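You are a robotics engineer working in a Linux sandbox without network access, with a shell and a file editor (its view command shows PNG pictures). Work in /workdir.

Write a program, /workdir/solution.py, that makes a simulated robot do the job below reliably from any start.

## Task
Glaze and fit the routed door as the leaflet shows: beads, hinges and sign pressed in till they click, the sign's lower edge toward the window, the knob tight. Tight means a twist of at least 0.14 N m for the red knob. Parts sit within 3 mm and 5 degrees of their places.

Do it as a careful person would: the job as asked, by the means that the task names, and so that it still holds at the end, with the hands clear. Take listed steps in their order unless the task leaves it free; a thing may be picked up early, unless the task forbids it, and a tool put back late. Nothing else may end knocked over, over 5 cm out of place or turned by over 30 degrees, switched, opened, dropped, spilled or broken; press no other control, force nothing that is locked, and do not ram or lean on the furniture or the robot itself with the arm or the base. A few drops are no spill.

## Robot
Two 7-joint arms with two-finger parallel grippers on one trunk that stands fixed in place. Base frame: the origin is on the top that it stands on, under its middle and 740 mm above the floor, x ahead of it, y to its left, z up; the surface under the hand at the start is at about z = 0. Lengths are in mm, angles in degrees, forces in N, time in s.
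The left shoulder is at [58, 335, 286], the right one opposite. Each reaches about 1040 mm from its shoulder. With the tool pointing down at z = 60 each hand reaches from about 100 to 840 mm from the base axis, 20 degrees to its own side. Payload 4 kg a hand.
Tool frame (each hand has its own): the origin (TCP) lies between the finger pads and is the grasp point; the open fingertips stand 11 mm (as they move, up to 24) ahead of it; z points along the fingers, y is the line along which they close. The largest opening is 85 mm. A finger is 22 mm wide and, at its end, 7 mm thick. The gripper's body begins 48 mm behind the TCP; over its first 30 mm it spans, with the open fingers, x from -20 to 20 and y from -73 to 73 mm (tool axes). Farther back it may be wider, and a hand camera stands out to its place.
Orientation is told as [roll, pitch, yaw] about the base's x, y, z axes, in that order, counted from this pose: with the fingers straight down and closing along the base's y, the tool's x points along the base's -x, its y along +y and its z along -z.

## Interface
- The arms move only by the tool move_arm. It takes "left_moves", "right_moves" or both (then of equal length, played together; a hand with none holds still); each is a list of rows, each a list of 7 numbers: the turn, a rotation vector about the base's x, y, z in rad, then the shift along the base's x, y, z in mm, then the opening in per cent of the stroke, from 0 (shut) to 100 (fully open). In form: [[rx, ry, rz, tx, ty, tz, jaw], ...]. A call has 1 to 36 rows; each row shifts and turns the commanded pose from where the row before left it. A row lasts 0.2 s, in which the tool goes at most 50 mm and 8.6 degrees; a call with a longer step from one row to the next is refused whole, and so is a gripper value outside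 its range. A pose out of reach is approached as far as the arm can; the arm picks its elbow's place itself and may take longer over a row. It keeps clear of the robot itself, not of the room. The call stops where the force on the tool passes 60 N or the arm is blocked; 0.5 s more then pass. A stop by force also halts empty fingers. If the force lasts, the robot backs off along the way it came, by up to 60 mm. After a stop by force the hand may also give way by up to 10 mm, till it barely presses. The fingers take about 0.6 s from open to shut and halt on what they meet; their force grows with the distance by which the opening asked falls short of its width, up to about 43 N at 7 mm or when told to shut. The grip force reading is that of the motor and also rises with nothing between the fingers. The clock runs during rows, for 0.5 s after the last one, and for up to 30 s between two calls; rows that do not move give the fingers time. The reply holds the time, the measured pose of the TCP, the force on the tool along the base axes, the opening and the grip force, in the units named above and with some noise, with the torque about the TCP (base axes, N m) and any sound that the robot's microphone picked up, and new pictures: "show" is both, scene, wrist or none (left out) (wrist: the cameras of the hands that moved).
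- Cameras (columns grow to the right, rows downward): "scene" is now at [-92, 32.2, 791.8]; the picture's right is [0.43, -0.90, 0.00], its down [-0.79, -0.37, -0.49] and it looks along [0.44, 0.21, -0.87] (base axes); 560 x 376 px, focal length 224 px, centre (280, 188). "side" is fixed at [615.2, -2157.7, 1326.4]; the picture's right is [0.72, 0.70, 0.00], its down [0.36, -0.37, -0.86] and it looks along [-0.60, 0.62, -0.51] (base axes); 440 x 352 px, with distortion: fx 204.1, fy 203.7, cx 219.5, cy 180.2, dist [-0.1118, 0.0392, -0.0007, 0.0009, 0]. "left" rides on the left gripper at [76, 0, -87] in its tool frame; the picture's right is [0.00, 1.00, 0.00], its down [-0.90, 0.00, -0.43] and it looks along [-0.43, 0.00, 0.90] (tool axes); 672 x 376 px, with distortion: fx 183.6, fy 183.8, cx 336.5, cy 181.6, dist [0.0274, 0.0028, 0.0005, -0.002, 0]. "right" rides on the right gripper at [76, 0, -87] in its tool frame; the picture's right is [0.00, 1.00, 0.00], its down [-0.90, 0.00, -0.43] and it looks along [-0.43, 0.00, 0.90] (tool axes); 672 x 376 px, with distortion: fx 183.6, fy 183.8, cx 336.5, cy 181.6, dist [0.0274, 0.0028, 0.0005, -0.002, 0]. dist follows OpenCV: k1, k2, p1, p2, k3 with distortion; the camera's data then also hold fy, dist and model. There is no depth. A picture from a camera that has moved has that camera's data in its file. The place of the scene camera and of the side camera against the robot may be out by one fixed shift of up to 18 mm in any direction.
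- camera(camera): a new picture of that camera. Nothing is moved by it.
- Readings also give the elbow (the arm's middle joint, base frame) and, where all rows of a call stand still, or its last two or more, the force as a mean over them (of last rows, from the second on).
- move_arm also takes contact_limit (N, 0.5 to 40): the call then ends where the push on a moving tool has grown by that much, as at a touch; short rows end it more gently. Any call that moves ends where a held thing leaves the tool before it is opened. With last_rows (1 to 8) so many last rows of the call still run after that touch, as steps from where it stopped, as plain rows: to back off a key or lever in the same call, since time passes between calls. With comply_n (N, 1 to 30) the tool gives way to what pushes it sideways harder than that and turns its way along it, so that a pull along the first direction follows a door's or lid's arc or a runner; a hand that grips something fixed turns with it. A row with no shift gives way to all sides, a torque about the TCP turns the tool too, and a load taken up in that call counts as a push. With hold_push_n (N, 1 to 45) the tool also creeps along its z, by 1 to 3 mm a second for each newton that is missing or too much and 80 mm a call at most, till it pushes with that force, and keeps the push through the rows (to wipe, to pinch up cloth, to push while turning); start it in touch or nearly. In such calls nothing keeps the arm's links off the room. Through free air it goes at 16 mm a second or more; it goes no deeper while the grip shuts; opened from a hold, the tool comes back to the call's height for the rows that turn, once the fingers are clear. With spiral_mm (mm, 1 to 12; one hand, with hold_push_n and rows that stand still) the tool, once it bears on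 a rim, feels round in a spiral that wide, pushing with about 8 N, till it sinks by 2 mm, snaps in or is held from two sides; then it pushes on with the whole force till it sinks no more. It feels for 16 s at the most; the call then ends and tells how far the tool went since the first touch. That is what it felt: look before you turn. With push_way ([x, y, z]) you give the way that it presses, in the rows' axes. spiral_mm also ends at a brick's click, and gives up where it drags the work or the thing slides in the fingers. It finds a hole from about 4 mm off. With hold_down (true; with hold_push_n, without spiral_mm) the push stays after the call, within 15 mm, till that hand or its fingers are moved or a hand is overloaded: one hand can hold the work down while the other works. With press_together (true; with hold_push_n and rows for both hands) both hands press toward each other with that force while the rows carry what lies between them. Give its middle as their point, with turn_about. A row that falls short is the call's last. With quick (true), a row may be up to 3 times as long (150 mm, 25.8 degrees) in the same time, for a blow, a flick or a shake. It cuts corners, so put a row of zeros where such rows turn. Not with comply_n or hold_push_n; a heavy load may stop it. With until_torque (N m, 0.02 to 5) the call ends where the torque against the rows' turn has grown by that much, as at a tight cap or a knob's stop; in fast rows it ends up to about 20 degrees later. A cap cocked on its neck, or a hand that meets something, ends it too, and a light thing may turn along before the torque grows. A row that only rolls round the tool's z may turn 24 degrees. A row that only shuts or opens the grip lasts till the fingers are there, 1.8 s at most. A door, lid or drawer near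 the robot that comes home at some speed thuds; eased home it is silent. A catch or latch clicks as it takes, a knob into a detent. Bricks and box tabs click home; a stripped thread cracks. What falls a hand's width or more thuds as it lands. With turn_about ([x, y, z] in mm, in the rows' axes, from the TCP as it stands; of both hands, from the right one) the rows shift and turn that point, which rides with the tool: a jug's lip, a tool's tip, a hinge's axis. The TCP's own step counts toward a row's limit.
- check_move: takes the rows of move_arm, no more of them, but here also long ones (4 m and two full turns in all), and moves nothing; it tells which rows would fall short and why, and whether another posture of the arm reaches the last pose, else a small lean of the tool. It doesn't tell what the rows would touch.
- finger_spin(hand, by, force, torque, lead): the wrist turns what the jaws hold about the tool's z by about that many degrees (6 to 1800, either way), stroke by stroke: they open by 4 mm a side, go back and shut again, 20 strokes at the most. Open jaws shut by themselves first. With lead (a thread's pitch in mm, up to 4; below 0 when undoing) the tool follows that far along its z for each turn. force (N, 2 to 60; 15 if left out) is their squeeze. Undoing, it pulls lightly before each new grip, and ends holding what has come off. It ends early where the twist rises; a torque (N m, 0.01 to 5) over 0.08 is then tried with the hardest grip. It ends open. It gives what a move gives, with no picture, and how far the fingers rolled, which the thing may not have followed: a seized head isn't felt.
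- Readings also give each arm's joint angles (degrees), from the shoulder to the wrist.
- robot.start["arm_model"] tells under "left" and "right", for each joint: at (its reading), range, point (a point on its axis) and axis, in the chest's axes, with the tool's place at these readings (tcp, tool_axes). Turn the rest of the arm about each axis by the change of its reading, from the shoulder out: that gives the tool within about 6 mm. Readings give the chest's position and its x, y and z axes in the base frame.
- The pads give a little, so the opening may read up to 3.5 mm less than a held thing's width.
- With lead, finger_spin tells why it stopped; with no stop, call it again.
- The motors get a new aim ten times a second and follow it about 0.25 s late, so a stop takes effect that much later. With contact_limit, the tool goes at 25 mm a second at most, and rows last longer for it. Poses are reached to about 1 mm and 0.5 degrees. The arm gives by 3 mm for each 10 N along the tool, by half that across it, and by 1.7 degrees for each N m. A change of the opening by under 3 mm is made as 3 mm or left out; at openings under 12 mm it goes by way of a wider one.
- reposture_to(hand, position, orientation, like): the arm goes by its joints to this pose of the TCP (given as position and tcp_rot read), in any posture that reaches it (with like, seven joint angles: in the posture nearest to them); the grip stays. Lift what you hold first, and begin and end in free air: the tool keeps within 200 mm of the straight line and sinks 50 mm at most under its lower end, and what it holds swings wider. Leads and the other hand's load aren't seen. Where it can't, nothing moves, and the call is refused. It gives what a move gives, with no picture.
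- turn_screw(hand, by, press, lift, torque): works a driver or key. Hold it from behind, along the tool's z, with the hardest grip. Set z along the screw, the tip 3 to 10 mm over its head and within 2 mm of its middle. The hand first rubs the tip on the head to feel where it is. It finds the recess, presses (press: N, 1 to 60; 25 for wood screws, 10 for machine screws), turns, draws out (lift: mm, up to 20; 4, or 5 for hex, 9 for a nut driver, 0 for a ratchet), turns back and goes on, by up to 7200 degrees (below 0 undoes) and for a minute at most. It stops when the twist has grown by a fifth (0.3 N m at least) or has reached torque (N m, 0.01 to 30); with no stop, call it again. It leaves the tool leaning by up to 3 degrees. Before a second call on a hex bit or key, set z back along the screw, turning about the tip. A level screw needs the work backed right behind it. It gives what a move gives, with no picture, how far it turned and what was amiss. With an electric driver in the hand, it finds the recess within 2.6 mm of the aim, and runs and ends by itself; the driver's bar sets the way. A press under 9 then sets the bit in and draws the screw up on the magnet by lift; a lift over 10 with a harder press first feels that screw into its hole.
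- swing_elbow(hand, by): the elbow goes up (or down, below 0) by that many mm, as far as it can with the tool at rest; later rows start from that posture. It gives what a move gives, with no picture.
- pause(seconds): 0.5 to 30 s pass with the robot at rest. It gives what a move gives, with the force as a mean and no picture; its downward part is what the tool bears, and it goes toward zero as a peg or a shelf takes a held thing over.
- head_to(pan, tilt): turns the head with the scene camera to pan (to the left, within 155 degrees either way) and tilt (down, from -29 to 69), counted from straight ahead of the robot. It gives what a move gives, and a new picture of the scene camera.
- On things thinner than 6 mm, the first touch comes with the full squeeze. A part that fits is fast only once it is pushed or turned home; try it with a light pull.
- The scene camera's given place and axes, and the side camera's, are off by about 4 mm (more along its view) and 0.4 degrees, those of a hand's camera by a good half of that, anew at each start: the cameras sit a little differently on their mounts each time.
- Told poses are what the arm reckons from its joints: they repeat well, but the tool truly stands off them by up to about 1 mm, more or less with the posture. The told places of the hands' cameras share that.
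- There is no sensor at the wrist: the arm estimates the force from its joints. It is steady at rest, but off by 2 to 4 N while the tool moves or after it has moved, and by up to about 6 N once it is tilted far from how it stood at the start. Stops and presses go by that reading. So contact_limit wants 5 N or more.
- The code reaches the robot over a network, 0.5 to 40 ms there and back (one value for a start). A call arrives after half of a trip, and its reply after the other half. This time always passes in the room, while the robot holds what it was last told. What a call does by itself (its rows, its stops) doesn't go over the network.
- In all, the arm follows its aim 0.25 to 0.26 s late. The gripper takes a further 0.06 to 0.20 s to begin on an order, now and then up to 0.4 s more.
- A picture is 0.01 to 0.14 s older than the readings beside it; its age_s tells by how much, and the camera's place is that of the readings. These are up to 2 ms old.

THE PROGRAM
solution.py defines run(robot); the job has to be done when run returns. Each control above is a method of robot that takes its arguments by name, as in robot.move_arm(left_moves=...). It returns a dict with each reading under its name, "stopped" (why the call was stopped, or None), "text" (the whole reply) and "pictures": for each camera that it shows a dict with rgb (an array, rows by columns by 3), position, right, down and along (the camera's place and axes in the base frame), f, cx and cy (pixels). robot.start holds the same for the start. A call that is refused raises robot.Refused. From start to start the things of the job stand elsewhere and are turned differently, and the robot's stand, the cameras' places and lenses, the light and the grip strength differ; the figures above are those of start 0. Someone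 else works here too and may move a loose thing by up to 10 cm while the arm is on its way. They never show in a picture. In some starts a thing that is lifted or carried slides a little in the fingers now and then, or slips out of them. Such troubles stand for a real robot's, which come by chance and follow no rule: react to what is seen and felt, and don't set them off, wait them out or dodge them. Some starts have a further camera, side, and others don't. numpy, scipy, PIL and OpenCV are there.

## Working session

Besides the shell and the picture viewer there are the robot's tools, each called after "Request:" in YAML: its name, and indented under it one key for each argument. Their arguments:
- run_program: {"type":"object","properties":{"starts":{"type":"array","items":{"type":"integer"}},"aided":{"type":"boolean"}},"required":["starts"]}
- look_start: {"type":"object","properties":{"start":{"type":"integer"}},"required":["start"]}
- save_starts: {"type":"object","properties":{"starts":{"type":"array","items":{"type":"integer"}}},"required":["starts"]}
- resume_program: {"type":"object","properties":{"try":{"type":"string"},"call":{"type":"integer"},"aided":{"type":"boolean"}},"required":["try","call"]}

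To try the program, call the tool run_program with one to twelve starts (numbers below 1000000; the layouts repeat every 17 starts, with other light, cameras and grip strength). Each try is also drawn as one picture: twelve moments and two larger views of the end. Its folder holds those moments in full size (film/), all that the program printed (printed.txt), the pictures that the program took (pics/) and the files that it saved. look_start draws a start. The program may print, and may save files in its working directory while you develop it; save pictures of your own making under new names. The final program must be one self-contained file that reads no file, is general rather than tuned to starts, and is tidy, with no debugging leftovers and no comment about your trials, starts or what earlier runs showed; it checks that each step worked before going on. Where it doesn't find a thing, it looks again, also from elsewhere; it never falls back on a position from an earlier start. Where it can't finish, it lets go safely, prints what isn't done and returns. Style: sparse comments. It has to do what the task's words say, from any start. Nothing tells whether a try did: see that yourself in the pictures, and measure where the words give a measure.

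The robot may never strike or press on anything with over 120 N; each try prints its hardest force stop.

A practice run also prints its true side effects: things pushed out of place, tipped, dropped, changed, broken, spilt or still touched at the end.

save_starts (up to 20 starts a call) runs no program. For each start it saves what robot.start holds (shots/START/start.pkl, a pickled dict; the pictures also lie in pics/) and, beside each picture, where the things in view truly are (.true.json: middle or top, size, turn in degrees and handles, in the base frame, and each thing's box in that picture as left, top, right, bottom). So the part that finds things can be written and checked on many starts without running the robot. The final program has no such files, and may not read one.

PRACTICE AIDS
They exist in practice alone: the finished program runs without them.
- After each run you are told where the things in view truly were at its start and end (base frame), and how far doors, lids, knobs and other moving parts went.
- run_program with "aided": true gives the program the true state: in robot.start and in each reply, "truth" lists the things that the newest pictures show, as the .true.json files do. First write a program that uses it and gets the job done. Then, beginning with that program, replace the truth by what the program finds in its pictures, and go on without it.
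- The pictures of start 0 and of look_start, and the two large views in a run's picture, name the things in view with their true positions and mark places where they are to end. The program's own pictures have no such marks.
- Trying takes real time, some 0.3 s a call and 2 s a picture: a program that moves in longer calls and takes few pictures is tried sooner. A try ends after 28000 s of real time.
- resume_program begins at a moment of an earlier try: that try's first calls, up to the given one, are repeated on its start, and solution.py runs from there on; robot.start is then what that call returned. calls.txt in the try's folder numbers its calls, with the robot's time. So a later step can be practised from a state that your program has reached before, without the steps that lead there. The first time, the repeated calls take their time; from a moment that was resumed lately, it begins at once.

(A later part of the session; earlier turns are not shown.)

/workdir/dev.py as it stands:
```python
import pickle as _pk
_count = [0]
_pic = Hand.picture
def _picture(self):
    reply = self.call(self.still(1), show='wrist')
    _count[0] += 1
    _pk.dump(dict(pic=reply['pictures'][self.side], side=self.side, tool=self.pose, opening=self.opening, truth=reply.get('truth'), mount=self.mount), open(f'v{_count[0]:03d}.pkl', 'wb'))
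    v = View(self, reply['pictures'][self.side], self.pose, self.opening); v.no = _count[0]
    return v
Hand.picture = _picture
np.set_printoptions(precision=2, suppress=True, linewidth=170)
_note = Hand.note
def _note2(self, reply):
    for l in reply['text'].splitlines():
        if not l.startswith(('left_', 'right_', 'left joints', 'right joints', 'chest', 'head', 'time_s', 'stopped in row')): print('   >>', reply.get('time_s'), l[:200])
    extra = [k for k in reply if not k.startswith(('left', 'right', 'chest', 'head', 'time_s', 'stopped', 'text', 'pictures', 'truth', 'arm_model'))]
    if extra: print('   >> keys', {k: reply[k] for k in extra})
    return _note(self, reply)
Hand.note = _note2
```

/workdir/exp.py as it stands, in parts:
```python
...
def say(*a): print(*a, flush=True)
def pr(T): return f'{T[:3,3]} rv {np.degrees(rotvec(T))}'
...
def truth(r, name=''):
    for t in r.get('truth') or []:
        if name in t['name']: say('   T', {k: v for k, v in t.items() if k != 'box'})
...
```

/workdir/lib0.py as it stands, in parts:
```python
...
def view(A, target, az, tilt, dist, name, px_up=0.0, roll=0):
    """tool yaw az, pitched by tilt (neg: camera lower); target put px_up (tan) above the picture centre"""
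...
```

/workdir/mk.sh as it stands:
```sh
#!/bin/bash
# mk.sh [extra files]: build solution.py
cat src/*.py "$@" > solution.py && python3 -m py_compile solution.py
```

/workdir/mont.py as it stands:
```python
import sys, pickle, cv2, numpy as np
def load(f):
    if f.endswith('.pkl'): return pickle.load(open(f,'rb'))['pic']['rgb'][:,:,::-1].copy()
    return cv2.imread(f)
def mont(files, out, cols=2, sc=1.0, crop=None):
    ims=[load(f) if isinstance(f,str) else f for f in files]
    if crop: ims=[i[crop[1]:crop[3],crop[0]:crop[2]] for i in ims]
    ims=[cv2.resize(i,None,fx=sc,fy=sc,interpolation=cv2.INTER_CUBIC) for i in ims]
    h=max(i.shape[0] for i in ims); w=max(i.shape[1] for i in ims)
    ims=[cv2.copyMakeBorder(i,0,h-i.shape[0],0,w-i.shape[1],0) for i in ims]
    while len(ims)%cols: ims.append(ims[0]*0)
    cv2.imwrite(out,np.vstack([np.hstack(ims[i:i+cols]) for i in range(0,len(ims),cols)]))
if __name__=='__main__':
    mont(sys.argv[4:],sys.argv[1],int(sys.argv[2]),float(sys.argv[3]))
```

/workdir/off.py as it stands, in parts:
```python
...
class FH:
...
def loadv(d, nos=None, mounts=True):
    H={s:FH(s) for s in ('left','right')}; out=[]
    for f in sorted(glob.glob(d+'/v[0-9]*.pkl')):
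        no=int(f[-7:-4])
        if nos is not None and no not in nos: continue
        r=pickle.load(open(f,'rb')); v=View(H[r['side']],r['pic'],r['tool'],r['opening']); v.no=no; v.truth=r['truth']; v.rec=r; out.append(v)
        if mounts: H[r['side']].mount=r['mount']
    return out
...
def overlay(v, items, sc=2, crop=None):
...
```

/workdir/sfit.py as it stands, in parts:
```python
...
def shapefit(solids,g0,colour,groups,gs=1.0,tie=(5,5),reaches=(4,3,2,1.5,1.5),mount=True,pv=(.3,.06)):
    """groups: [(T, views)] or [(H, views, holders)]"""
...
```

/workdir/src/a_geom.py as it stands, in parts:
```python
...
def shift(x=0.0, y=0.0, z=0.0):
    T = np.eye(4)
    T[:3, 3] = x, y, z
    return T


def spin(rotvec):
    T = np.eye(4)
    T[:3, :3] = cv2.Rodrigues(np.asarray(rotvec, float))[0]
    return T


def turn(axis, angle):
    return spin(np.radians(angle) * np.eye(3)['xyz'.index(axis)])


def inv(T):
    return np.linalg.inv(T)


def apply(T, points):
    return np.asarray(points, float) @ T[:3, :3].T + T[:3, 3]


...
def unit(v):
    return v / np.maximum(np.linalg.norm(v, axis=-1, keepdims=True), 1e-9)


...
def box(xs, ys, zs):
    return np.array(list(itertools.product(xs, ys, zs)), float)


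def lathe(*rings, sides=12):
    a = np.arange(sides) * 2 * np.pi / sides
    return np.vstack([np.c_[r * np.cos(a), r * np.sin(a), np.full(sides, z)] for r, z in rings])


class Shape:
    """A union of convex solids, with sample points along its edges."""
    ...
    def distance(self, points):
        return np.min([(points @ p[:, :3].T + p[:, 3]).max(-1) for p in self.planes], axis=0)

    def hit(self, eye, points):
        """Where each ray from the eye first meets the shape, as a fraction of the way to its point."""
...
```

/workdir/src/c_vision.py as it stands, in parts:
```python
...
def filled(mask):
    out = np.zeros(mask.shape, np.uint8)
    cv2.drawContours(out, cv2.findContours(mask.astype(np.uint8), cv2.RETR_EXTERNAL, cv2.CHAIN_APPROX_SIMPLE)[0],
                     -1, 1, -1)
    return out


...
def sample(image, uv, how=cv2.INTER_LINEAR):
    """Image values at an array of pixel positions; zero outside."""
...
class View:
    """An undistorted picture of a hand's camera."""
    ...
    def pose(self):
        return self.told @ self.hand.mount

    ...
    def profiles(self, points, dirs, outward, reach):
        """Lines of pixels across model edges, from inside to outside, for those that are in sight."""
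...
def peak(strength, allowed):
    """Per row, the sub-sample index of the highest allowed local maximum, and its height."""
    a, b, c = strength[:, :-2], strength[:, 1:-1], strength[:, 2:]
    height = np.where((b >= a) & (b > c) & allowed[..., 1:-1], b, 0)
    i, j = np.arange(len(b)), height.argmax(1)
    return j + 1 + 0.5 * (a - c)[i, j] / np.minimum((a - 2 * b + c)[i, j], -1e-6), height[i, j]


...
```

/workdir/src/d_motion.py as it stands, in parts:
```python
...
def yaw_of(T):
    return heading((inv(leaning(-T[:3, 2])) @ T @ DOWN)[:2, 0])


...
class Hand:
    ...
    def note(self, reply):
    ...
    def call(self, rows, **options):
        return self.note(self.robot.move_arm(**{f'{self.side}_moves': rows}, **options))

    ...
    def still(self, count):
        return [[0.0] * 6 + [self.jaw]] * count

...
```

View /workdir/v/a.png

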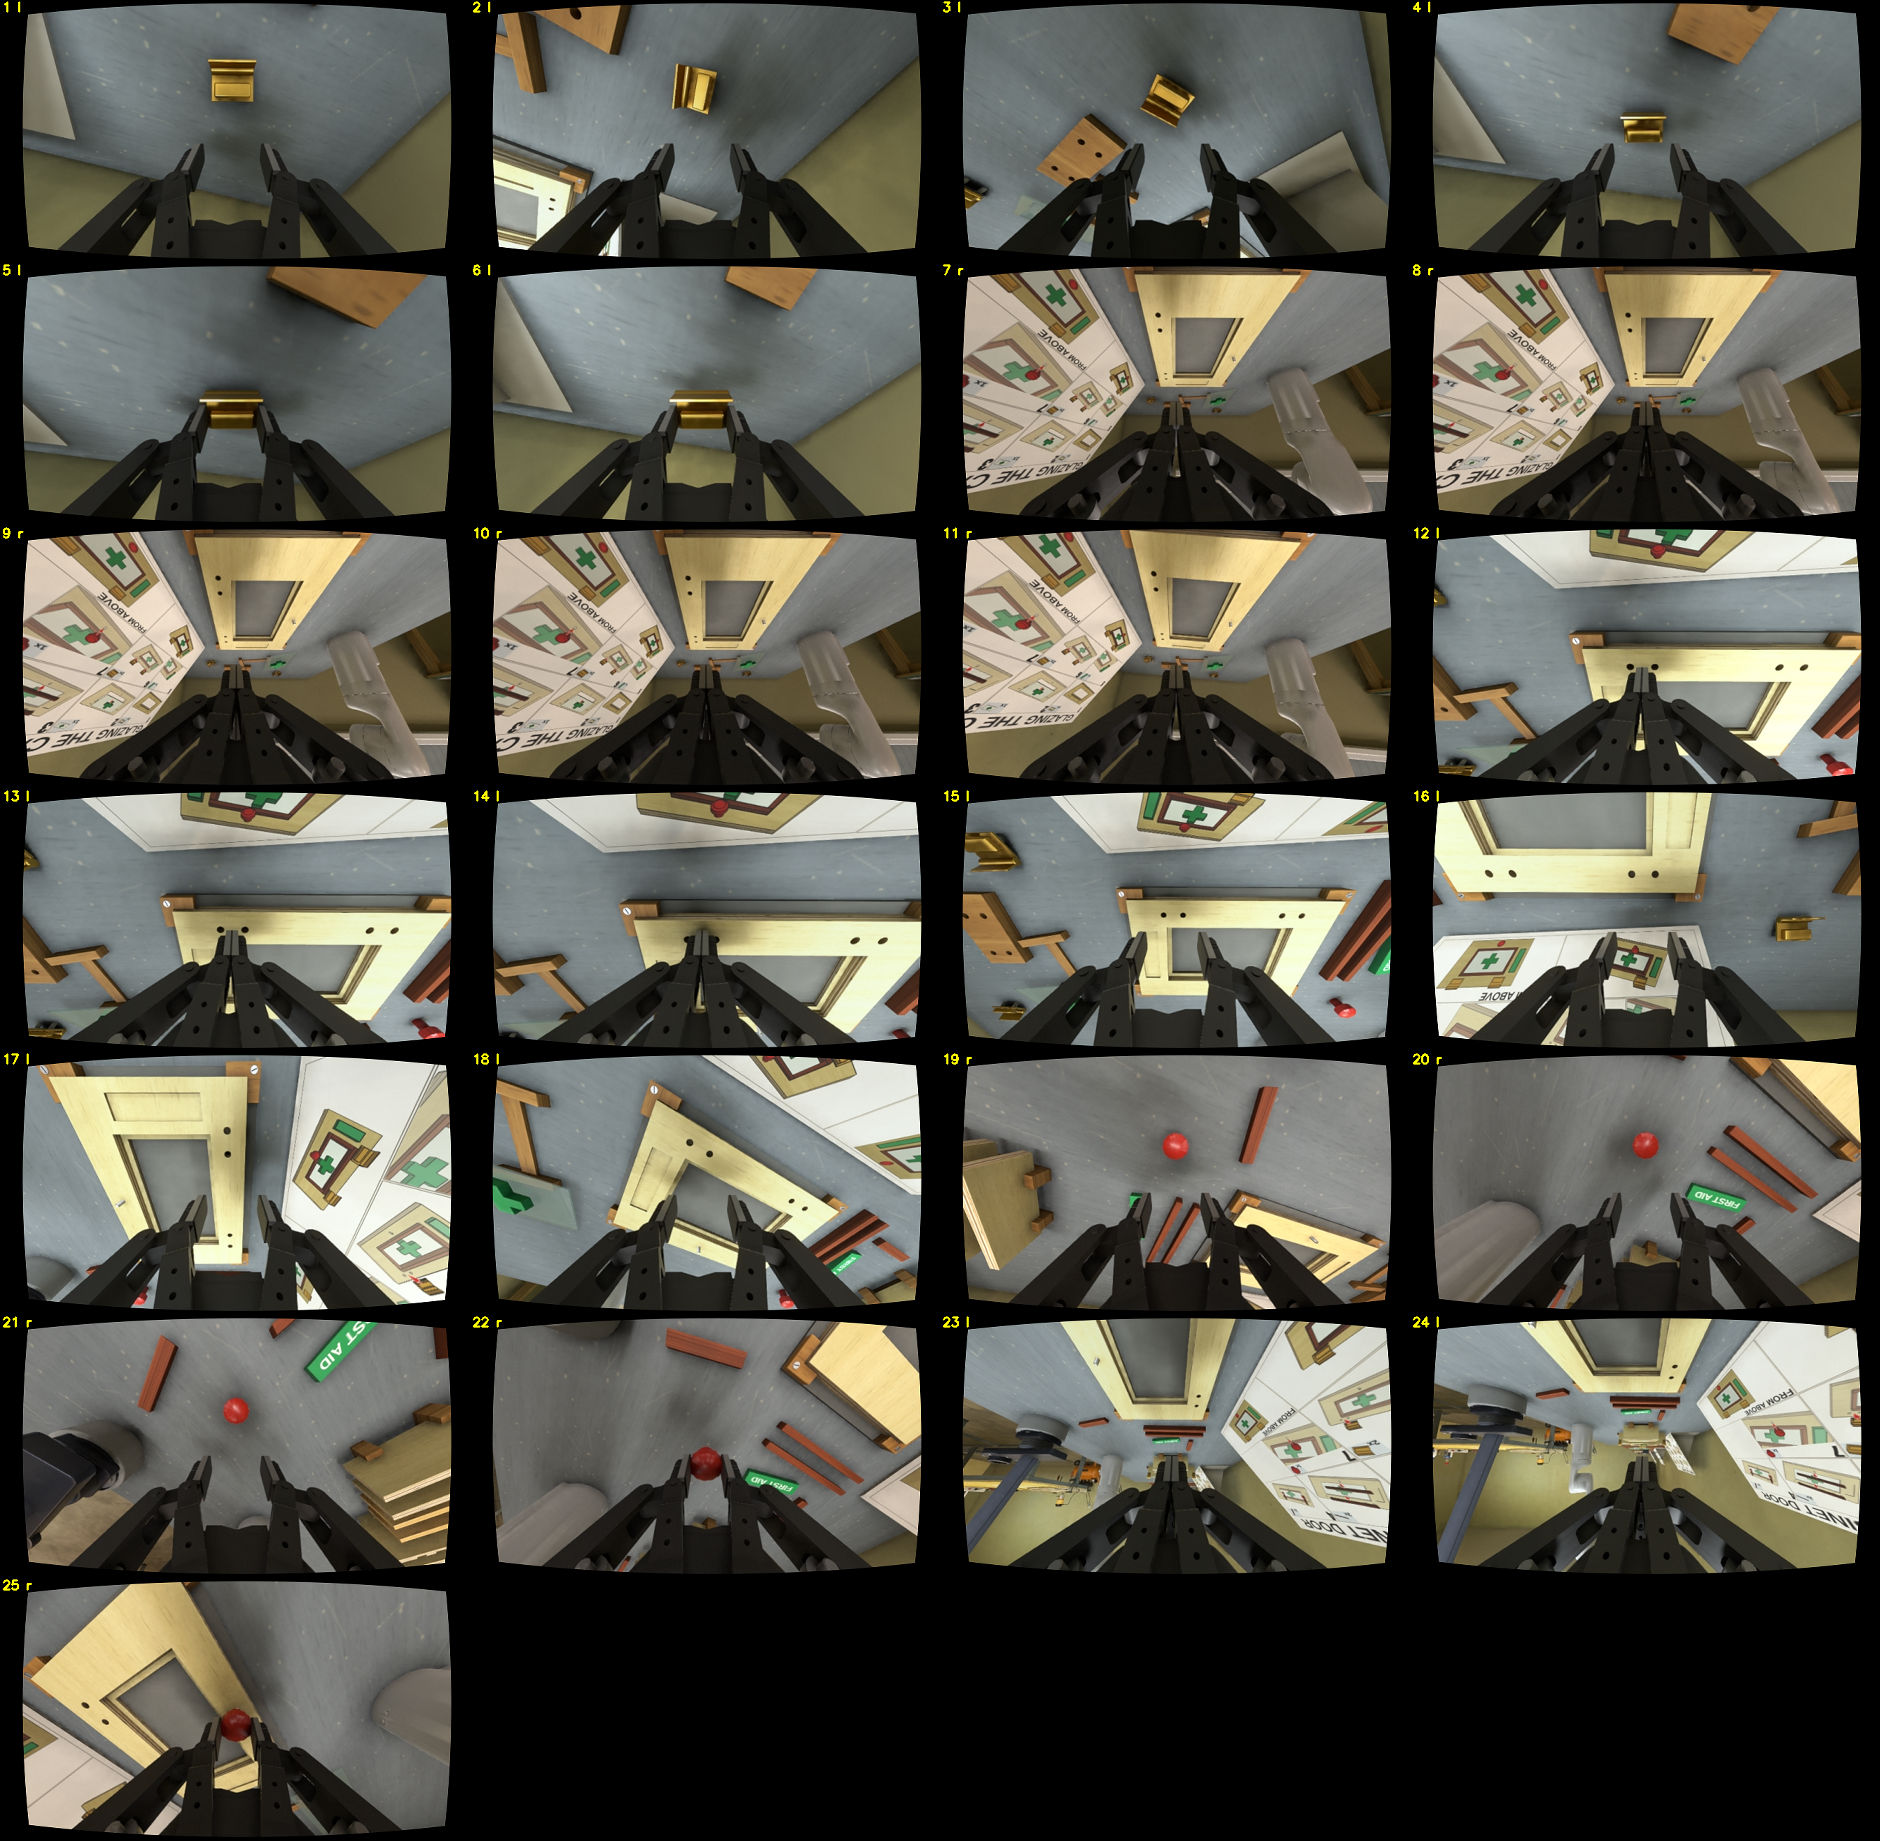

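```bash
cd /workdir && sed -i "s/'stopped in row'))/'stopped in row', 'stops so', 'heard'))/; s/'truth', 'arm_model'))/'truth', 'arm_model', 'stops so'))/" dev.py && cat >> off.py <<'EOF'
ML=shift(4.18,-1.11,3.49)@spin(np.radians((.18,-.16,-.22))); MR=shift(-.31,.07,-2.39)@spin(np.radians((-.25,.05,0)))
def oldv(files,hand,opening=0):
    out=[]
    for f in files:
        d=pickle.load(open(f,'rb')); T=shift(*d['p']); T[:3,:3]=d['R']; v=View(hand,d['pic'],T,opening); v.no=f[-6:-4]; out.append(v)
    return out
def wire(v,S,T,sc=5,crop=100):
    eye=apply(inv(T),v.pose[:3,3]); ray=unit(eye-S.points)
    vis=(((ray*S.normals1).sum(1)>0)|((ray*S.normals2).sum(1)>0))&(S.hit(eye,S.points)>.997)
    return overlay(v,[(S.points[vis],T)],sc,crop)
EOF
cat > t5.py <<'EOF'
exec(open('off.py').read()); exec(open('exp.py').read()); exec(open('sfit.py').read())
h=FH('left'); h.mount=ML.copy()
vs=oldv([f'runs/004_start0/h{i}.pkl' for i in range(10)],h)
n=loadv('runs/011_start0',[1,2,3,4])
for v in n: v.hand=h
def solids(g):
    x0,pt,kx,kz,kr,l0,l1,lt,w,lb=g
    kn=apply(shift(kx,0,kz)@turn('x',90),lathe((kr,-w),(kr,w),sides=12))
    return [box((x0,kx),(-w,w),(0,pt)),box((-7.3,7.3),(-19.5,19.5),(pt,11)),kn,box((l0,l1),(-w,w),(lb,lt))]
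T0=shift(548,580,13)@turn('z',199)@turn('y',25)@shift(-8.2,0,-7)
g,Ts,Tv,views=shapefit(solids,[-11,3,23.7,4,4,24.5,27.5,24,24,4],'brass',[(T0,vs+n)],gs=1.5,reaches=(8,6,4,3,2,1.5,1.5),mount=False); say(pr(Ts[0]),np.degrees(np.arccos(Ts[0][2,2])))
S=Shape(solids(g),1); say(apply(Ts[0],S.corners)[:,2].min())
ims=[wire(views[i],S,Tv[i],5,90) for i in (0,1,2,5,6,7,8,9)]
for i in (0,6,7,9):
    v=views[i]; v.rgb=np.where(v.masks['brass'][...,None]>0,v.rgb,v.rgb//4); ims.append(wire(v,S,Tv[i],5,90))
mont(ims,'v/a.png',4)
EOF
python3 t5.py
```

```text
[-10.86   3.64  23.04   4.7    4.3   23.62  25.36  22.04  23.51  -6.1 ] 0.362
[-10.48   3.76  22.98   4.97   4.48  23.65  25.23  22.25  23.34  -7.65] 0.308
[-10.34   3.9   22.95   5.49   4.54  23.47  25.05  22.69  23.27  -9.68] 0.302
[-10.28   3.9   23.03   5.63   4.5   23.54  24.94  22.87  23.29 -10.76] 0.299
[-10.35   3.79  22.93   5.7    4.45  23.5   24.8   23.    23.31 -12.09] 0.298
[-10.31   3.85  22.96   5.68   4.47  23.43  24.78  23.05  23.31 -12.27] 0.288
[-10.39   3.76  22.95   5.63   4.42  23.55  24.86  22.86  23.35 -11.23] 0.292
[558.06 583.91  10.19] rv [  34.12    5.68 -157.4 ] 24.44937800946382
-10.35930141109819
```

View /workdir/v/a.png

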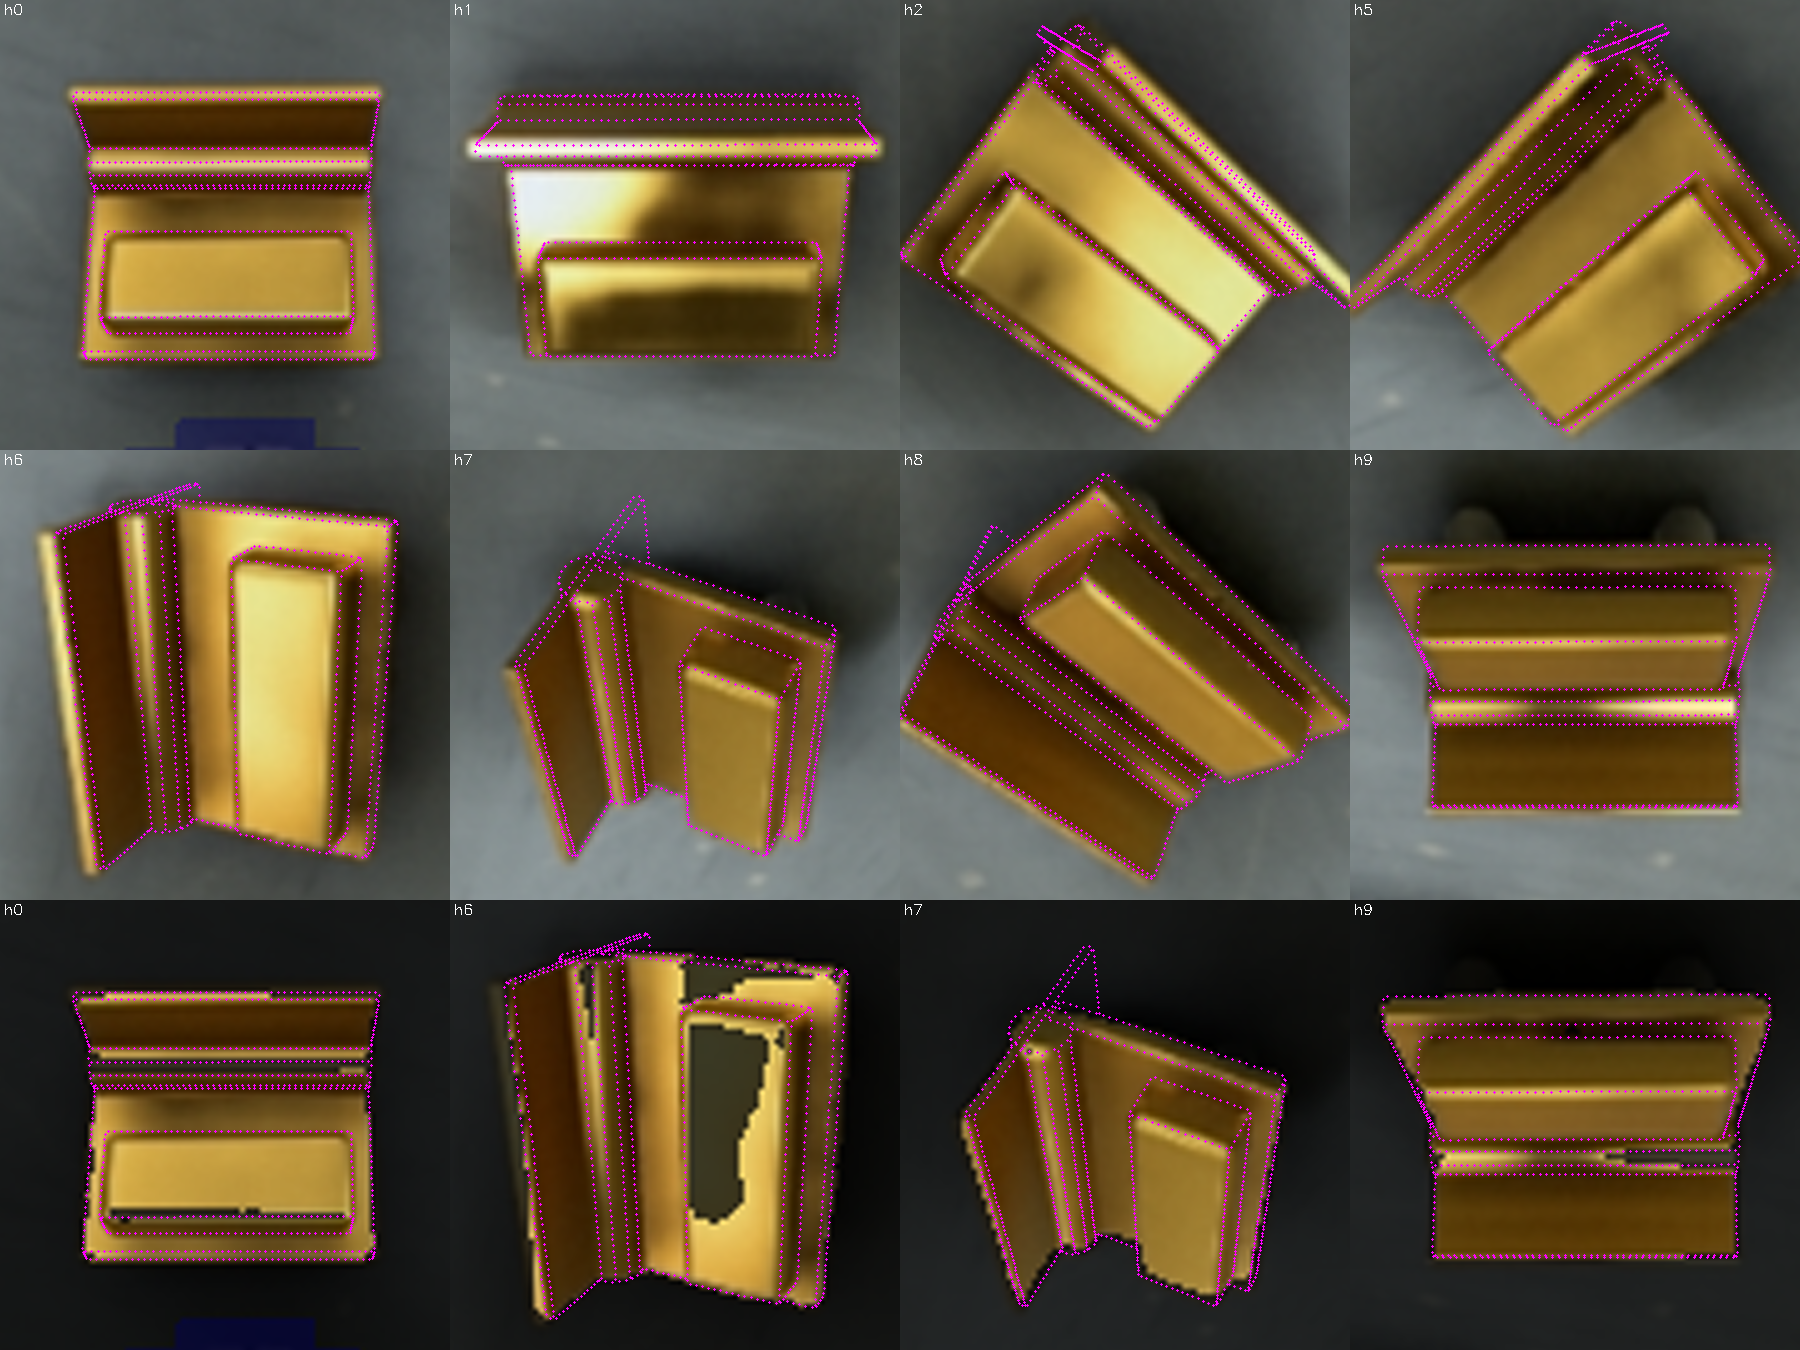

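```bash
cd /workdir && cat > t5.py <<'EOF'
exec(open('off.py').read()); exec(open('exp.py').read()); exec(open('sfit.py').read())
h=FH('left'); h.mount=ML.copy()
vs=oldv([f'runs/004_start0/h{i}.pkl' for i in range(10)],h)
n=loadv('runs/011_start0',[1,2,3,4])
for v in n: v.hand=h
for v in vs+n:
    f=cv2.GaussianBlur(v.rgb.astype(np.float32),(0,0),.5); v.masks['brass']=filled((f[...,0]-f[...,2]>0.25*f[...,0]+4)|(f.min(2)>200))
def solids(g):
    x0,pt,kx,kz,kr,l0,l1,lt,w,b,bw,bt=g
    kn=apply(shift(kx,0,kz)@turn('x',90),lathe((kr,-w),(kr,w),sides=12))
    return [box((x0,kx),(-w,w),(0,pt)),box((-7.3,b),(-bw,bw),(pt,bt)),kn,box((l0,l1),(-w,w),(kz,lt))]
T0=shift(558,583.9,9.5)@turn('z',199)@turn('y',25)
def all_edges(view, shape, colour, T, reach):
    if reach>2: return sil(view,shape,colour,T,reach)
    eye=apply(inv(T),view.pose[:3,3]); ray=unit(eye-shape.points); c1,c2=(ray*shape.normals1).sum(1),(ray*shape.normals2).sum(1)
    crease=(c1>.2)&(c2>.2)&((shape.normals1*shape.normals2).sum(1)<.5)&(shape.hit(eye,shape.points)>.997)&(shape.distance(shape.points+.3*(shape.normals1+shape.normals2))>0.05)
    R=T[:3,:3].T; P=shape.points[crease]
    k,uv,across,steps,strips=view.profiles(apply(T,P),shape.dirs[crease]@R,(shape.normals1-shape.normals2)[crease]@R,reach)
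    rgb = sample(view.rgb.astype(np.float32), strips, cv2.INTER_CUBIC).mean(0)
    index,height=peak(np.linalg.norm(rgb[:,4:]-rgb[:,:-4],axis=2),np.abs(steps[2:-2])<=reach); good=height>12
    a=(P[k][good],(uv+across*(steps[2]+.25*index)[:,None])[good],across[good],np.full(good.sum(),.3))
    return tuple(np.concatenate(x) for x in zip(sil(view,shape,colour,T,reach),a))
sil=outline_edges; outline_edges=all_edges
g,Ts,Tv,views=shapefit(solids,[-11,3,23.7,4,4,24.5,27.5,24,24,7.3,19.5,11],'brass',[(T0,vs+n)],gs=1.5,reaches=(6,4,3,2,2,1.5,1.5),mount=False); say(pr(Ts[0]),np.degrees(np.arccos(Ts[0][2,2])))
S=Shape(solids(g),1); say(apply(Ts[0],S.corners)[:,2].min())
ims=[wire(views[i],S,Tv[i],5,100) for i in (0,1,2,5,6,7,8,9)]
mont(ims,'v/a.png',4)
EOF
python3 t5.py
```

```text
[-10.9    3.55  23.3    4.5    4.17  24.09  26.8   23.22  23.85   7.65  19.38  10.87] 0.315
[-10.63   3.34  23.48   4.92   4.26  24.02  26.37  23.64  23.78   7.82  19.13  10.47] 0.274
[-10.7    3.27  23.52   5.34   4.36  24.01  26.25  23.77  23.79   7.81  19.12  10.44] 0.266
[-11.16   2.97  23.19   5.24   4.26  23.45  25.69  23.74  23.8    6.81  19.06  10.48] 0.223
[-11.39   2.96  23.04   5.3    4.21  23.29  25.5   23.66  23.83   6.24  19.1   10.32] 0.206
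[-11.45   2.95  22.98   5.16   4.21  23.26  25.43  23.57  23.81   6.2   19.08  10.28] 0.205
[-11.42   2.96  23.04   5.24   4.2   23.29  25.48  23.56  23.83   6.25  19.08  10.32] 0.206
[557.57 583.49  10.24] rv [  34.66    5.56 -157.36] 24.811687152140706
0.47978832666916205
```

View /workdir/v/a.png

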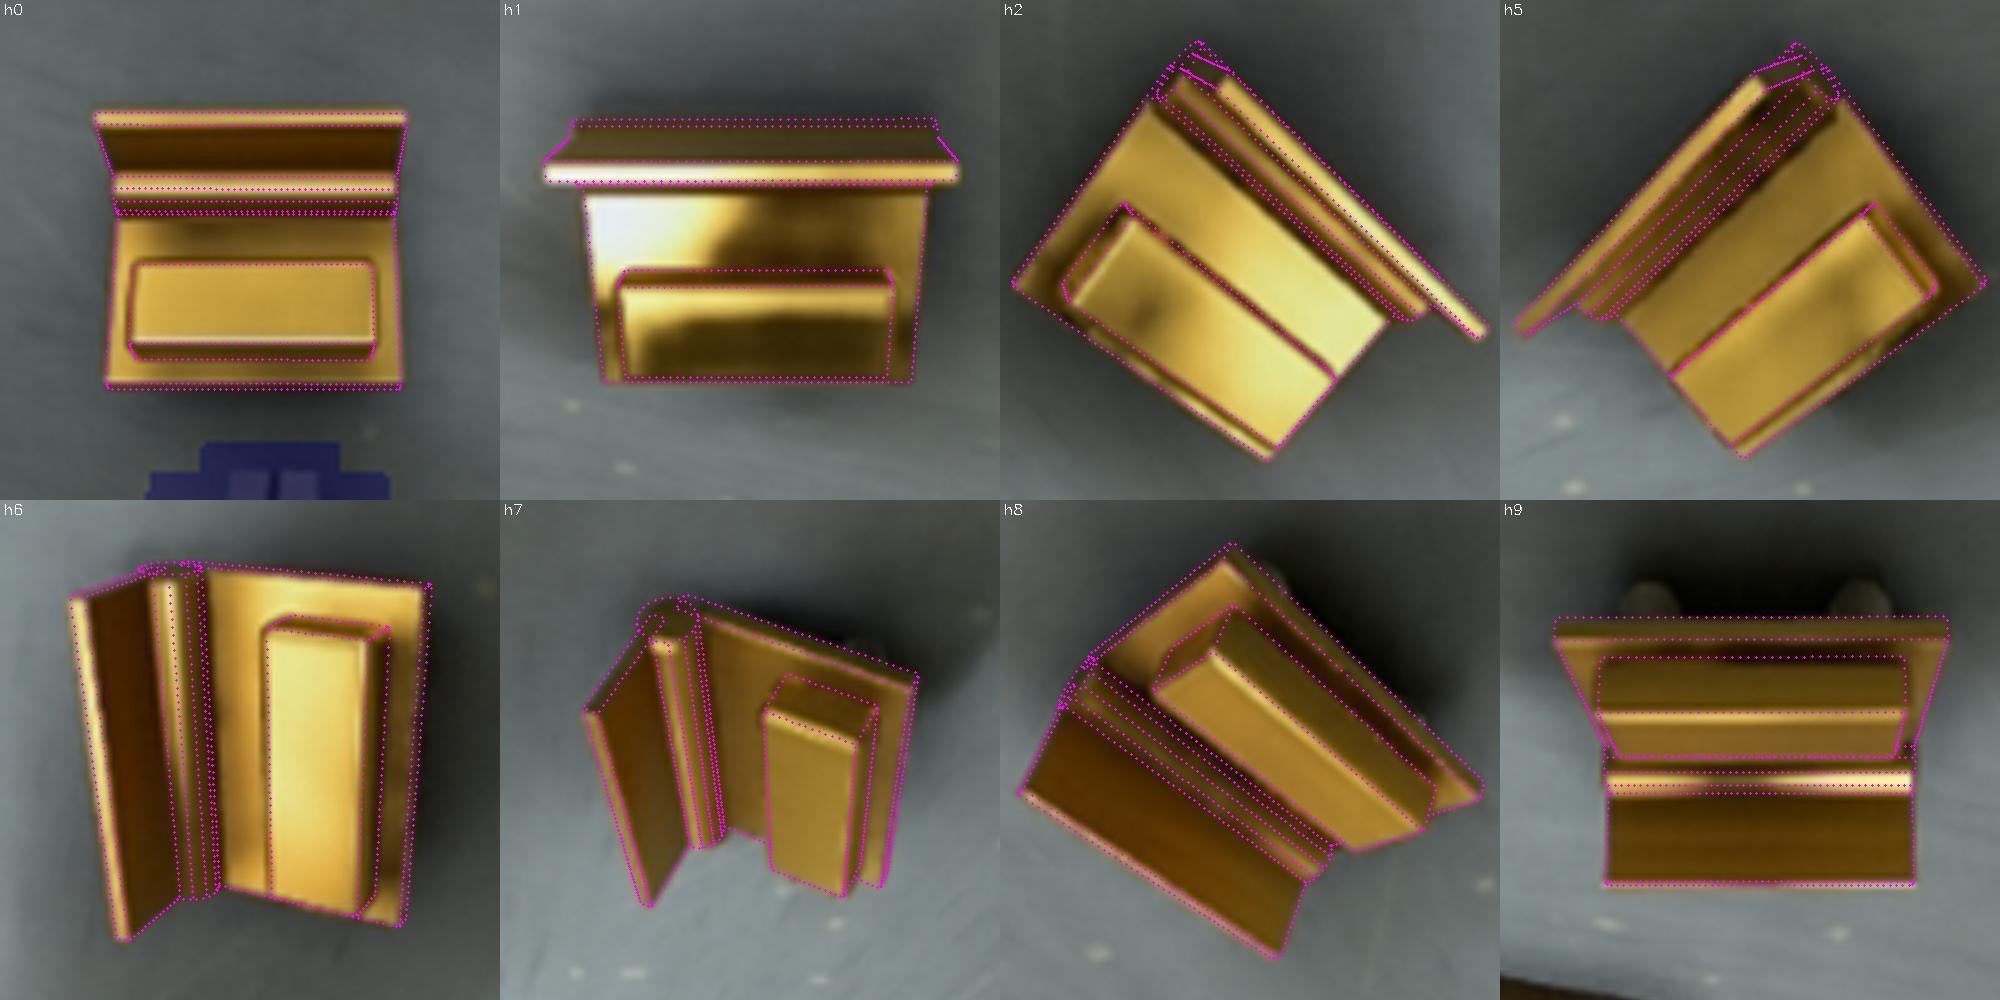

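```bash
cd /workdir
python3 - <<'EOF'
import re
s=open('exp.py').read()
a=s.index('HINGE = '); b=s.index('def say')
s=s[:a]+"""HINGE = Shape([box((-10.9, 23.5), (-23.8, 23.8), (0, 3)), box((-6.8, 6.8), (-19.1, 19.1), (3, 10.4)),
               apply(shift(23.5, 0, 5.2) @ turn('x', 90), lathe((4.2, -23.8), (4.2, 23.8))), box((23.8, 26), (-23.8, 23.8), (5.2, 23.6))], 2)
"""+s[b:]
open('exp.py','w').write(s)
EOF
cat > body.py <<'EOF'
def run(robot):
    R = Hand(robot, 'right') if 'arm_model' in robot.start else None
    if R is None:
        say(list(robot.start)); return
    R.jaw = 0.0
    def rep(r): say(R.pose[:3, 3], round(yaw_of(R.pose), 1), R.force, r['right_moment'], R.opening, R.joints[6], R.stopped)
    rep(robot.start)
    r = R.call(R.still(3), hold_push_n=5); rep(r)
    for i in range(5):
        r = R.call([[0, 0, -0.13, 0, 0, 0, 0]] * 5, hold_push_n=5); rep(r); truth(robot.camera(camera='right'), 'knob')
    for i in range(6):
        r = R.note(robot.finger_spin(hand='right', by=360, force=15, torque=0.18, lead=1.5)); rep(r); say([k for k in r if not k.startswith(('left', 'right'))]); truth(robot.camera(camera='right'), 'knob')
        if 'twist' in r['text'] or R.stopped: break
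    say(r['text'])
EOF
./mk.sh dev.py exp.py body.py
```

```text
(no output)
```

Request:
resume_program:
  try: "011_start0"
  call: 146
  aided: true

```text
start 0: the program ran to its end; ended at 428 s after 23 calls; force stops 1, the hardest at 64 N; side effects: none; picture: runs/012_start0/film.png
truly, at the start (base frame, mm): window pane middle [211.0, 521.0, 16.0], turned -84.0 degrees; long glazing bead middle [381.0, -11.0, 9.0], turned -2.0 degrees; long glazing bead middle [380.0, -44.0, 9.0], turned -2.0 degrees; short glazing bead middle [439.0, -146.0, 6.0], turned -2.0 degrees; short glazing bead middle [146.0, 16.0, 6.0], turned -74.0 degrees; first aid sign middle [349.0, -98.0, 6.0], turned 102.0 degrees; knock-in hinge middle [170.0, 688.0, 13.0], turned 86.0 degrees; knock-in hinge middle [548.0, 580.0, 13.0], turned 109.0 degrees; red knob middle [201.0, -79.0, 16.0], turned -100.0 degrees; hinge block middle [390.0, 600.0, 8.0], turned -90.0 degrees; routed door frame middle [350.0, 210.0, 21.0], turned -90.0 degrees; pane rest middle [315.0, 509.0, 7.0], turned 11.0 degrees; leaflet middle [615.0, 177.0, 133.0], turned -87.0 degrees; end board middle [360.0, -266.0, 46.0], turned -90.0 degrees; end board middle [360.0, -310.0, 46.0], turned -90.0 degrees
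truly, at the end (base frame, mm): window pane middle [211.0, 521.0, 16.0], turned -84.0 degrees; long glazing bead middle [381.0, -11.0, 9.0], turned -2.0 degrees; long glazing bead middle [380.0, -44.0, 9.0], turned -2.0 degrees; short glazing bead middle [439.0, -146.0, 6.0], turned -2.0 degrees; short glazing bead middle [146.0, 16.0, 6.0], turned -74.0 degrees; first aid sign middle [349.0, -98.0, 6.0], turned 102.0 degrees; knock-in hinge middle [509.0, 530.0, 13.0], turned 92.0 degrees; red knob middle [270.0, 209.0, 40.0], turned 33.0 degrees; routed door frame middle [350.0, 209.0, 21.0], turned -90.0 degrees; pane rest middle [315.0, 509.0, 7.0], turned 11.0 degrees; hinge block middle [390.0, 600.0, 8.0], turned -90.0 degrees; leaflet middle [615.0, 177.0, 133.0], turned -87.0 degrees
.0, 'tilt': 0, 'foot_top_z': [27.0, 58.0]}
   >> 374.7 fingers rolled: 360.0
   >> 374.7 strokes: 4
   >> keys {'fingers rolled': 360.0, 'strokes': 4}
[270.3 209.9  70.7] -126.9 [ 2.  -1.1 -1.9] [0.16, 0.23, -0.07] 47.3 -20.0 None
['stopped', 'text', 'time_s', 'chest position', 'chest axes', 'head pan, tilt', 'stops so far', 'fingers rolled', 'strokes', 'truth', 'pictures']
   T {'name': 'red knob', 'centre': [269.0, 209.0, 41.0], 'size': [32.0, 32.0, 31.0], 'yaw': -161.0, 'tilt': 0, 'foot_top_z': [26.0, 57.0]}
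   >> 409.7 fingers rolled: 360.0
   >> 409.7 strokes: 4
   >> keys {'fingers rolled': 360.0, 'strokes': 4}
[270.  209.9  71.5] -126.6 [ 1.3  0.1 -0.8] [0.09, 0.44, -0.14] 47.3 -20.0 None
['stopped', 'text', 'time_s', 'chest position', 'chest axes', 'head pan, tilt', 'stops so far', 'fingers rolled', 'strokes', 'truth', 'pictures']
   T {'name': 'red knob', 'centre': [269.0, 210.0, 40.0], 'size': [32.0, 32.0, 31.0], 'yaw': -161.0, 'tilt': 0, 'foot_top_z': [25.0, 56.0]}
   >> 427.9 fingers rolled: 136.0
   >> 427.9 strokes: 3
   >> 427.9 stopped: the twist at the wrist rose to the torque asked for
   >> keys {'fingers rolled': 136.0, 'strokes': 3}
[269.9 209.6  71.4] 127.1 [0.6 0.1 0.5] [0.08, -0.02, -0.14] 46.5 -109.2 the twist at the wrist rose to the torque asked for
['stopped', 'text', 'time_s', 'chest position', 'chest axes', 'head pan, tilt', 'stops so far', 'fingers rolled', 'strokes', 'truth', 'pictures']
   T {'name': 'red knob', 'centre': [270.0, 209.0, 40.0], 'size': [32.0, 32.0, 31.0], 'yaw': 33.0, 'tilt': 0, 'foot_top_z': [24.0, 55.0]}
time_s: 427.9
left_position: [300.2, 600.5, 330.2]
left_tcp_rot: [0.0, -0.1, -60.0]
left_contact_force: [1.0, -1.1, 1.4]
left_mean force: [0.97, -1.06, 1.32]
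left_moment: [-0.12, 0.36, -0.12]
left_grip_width: 0.0
left_grasp_force: 34.1
left_joint angles: [-31.2, 7.2, 20.2, 94.8, -2.6, 78.4, -68.3]
left_elbow: [103.9, 363.0, 703.0]
right_position: [269.9, 209.6, 71.4]
right_tcp_rot: [0.8, -1.5, 127.1]
right_contact_force: [0.6, 0.1, 0.5]
right_mean force: [0.48, 0.04, 0.55]
right_moment: [0.08, -0.02, -0.14]
right_grip_width: 46.5
right_grasp_force: 0.2
right_joint angles: [76.1, 49.9, 16.0, 75.6, -16.6, 56.7, -109.2]
right_elbow: [143.0, -17.9, 556.1]
chest position: [-0.0, 0.0, 285.7]
chest axes: [[1.0, 0.0, 0.0], [0.0, 1.0, 0.0], [0.0, 0.0, 1.0]]
head pan, tilt: [25.3, 60.7]
stops so far: 1, the hardest at 64 N
fingers rolled: 136.0
strokes: 3
stopped: the twist at the wrist rose to the torque asked for
```

```bash
cd /workdir && head -50 runs/012_start0/printed.txt | grep -v "keys\|'stopped'" | cut -c1-170
```

```text
[270.4 209.4  72.4] 59.6 [ 2.6  0.  -1.2] [0.02, 0.24, 0.09] 31.1 164.9 stopped in row 8 (right hand): the force on the tool changed by as much as was asked; the commande
[270.4 209.5  72.4] 59.7 [ 1.8 -2.7  5.5] [-0.06, 0.29, 0.05] 31.1 164.9 None
[270.6 209.   72.2] 22.9 [-0.7 -3.3  6.5] [0.07, 0.0, 0.21] 31.1 133.3 None
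   T {'name': 'red knob', 'centre': [270.0, 209.0, 46.0], 'size': [32.0, 32.0, 31.0], 'yaw': -11.0, 'tilt': 0, 'foot_top_z': [30.0, 61.0]}
[270.9 208.8  72.1] -14.5 [-2.4 -4.3  4.5] [0.2, -0.01, 0.09] 31.1 101.2 None
   T {'name': 'red knob', 'centre': [270.0, 209.0, 45.0], 'size': [32.0, 32.0, 31.0], 'yaw': -48.0, 'tilt': 0, 'foot_top_z': [30.0, 61.0]}
[271.  209.2  72. ] -51.7 [ 0.4 -2.3  4.1] [0.11, 0.23, -0.1] 31.1 69.1 None
   T {'name': 'red knob', 'centre': [271.0, 210.0, 45.0], 'size': [32.0, 32.0, 31.0], 'yaw': -86.0, 'tilt': 0, 'foot_top_z': [30.0, 61.0]}
[270.6 209.1  71.8] -88.9 [-3.  -5.1  8.1] [0.4, -0.01, -0.05] 31.1 36.9 None
   T {'name': 'red knob', 'centre': [271.0, 210.0, 45.0], 'size': [32.0, 32.0, 31.0], 'yaw': -123.0, 'tilt': 0, 'foot_top_z': [30.0, 61.0]}
[270.4 209.1  71.6] -126.4 [-1.1 -3.1  5.8] [0.07, 0.23, 0.07] 31.1 4.0 None
   T {'name': 'red knob', 'centre': [271.0, 210.0, 45.0], 'size': [32.0, 32.0, 31.0], 'yaw': -160.0, 'tilt': 0, 'foot_top_z': [30.0, 61.0]}
   >> 263.7 fingers rolled: 360.0
   >> 263.7 strokes: 3
[270.1 209.7  71.1] 53.6 [ 1.1 -0.6 -0.3] [0.26, 0.19, -0.13] 47.3 -167.9 None
   T {'name': 'red knob', 'centre': [270.0, 210.0, 44.0], 'size': [32.0, 32.0, 31.0], 'yaw': -160.0, 'tilt': 0, 'foot_top_z': [29.0, 60.0]}
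   >> 305.7 fingers rolled: 360.0
   >> 305.7 strokes: 4
[270.  209.5  70.5] -126.2 [ 1.4 -2.  -0.5] [0.33, 0.18, 0.05] 47.3 -17.7 None
   T {'name': 'red knob', 'centre': [270.0, 210.0, 43.0], 'size': [32.0, 32.0, 31.0], 'yaw': -160.0, 'tilt': 0, 'foot_top_z': [28.0, 59.0]}
   >> 339.6 fingers rolled: 360.0
   >> 339.6 strokes: 4
[270.  209.   69.4] -126.6 [ 1.4 -1.8 -0.4] [0.32, 0.28, 0.09] 47.3 -18.9 None
   T {'name': 'red knob', 'centre': [270.0, 210.0, 42.0], 'size': [32.0, 32.0, 31.0], 'yaw': -160.0, 'tilt': 0, 'foot_top_z': [27.0, 58.0]}
   >> 374.7 fingers rolled: 360.0
   >> 374.7 strokes: 4
[270.3 209.9  70.7] -126.9 [ 2.  -1.1 -1.9] [0.16, 0.23, -0.07] 47.3 -20.0 None
   T {'name': 'red knob', 'centre': [269.0, 209.0, 41.0], 'size': [32.0, 32.0, 31.0], 'yaw': -161.0, 'tilt': 0, 'foot_top_z': [26.0, 57.0]}
   >> 409.7 fingers rolled: 360.0
   >> 409.7 strokes: 4
[270.  209.9  71.5] -126.6 [ 1.3  0.1 -0.8] [0.09, 0.44, -0.14] 47.3 -20.0 None
   T {'name': 'red knob', 'centre': [269.0, 210.0, 40.0], 'size': [32.0, 32.0, 31.0], 'yaw': -161.0, 'tilt': 0, 'foot_top_z': [25.0, 56.0]}
   >> 427.9 fingers rolled: 136.0
   >> 427.9 strokes: 3
   >> 427.9 stopped: the twist at the wrist rose to the torque asked for
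[269.9 209.6  71.4] 127.1 [0.6 0.1 0.5] [0.08, -0.02, -0.14] 46.5 -109.2 the twist at the wrist rose to the torque asked for
   T {'name': 'red knob', 'centre': [270.0, 209.0, 40.0], 'size': [32.0, 32.0, 31.0], 'yaw': 33.0, 'tilt': 0, 'foot_top_z': [24.0, 55.0]}
time_s: 427.9
```

```bash
cd /workdir && tail -2 runs/012_start0/calls.txt; cat > body.py <<'EOF'
def run(robot):
    R = Hand(robot, 'right')
    for tq in (0.18, 0.18, 0.22, 0.26, 0.3, 0.36, 0.45, 0.6, 0.8, 1.1):
        r = R.note(robot.finger_spin(hand='right', by=120, force=15, torque=tq, lead=1.0))
        t = [t for t in robot.camera(camera='right')['truth'] if 'knob' in t['name']][0]
        say('#', tq, r['fingers rolled'], r['strokes'], r.get('heard'), R.stopped, t['yaw'], t['centre'])
        if r.get('heard'): break
EOF
./mk.sh dev.py exp.py body.py
```

```text
168 427.9 s finger_spin
169 427.9 s camera
```

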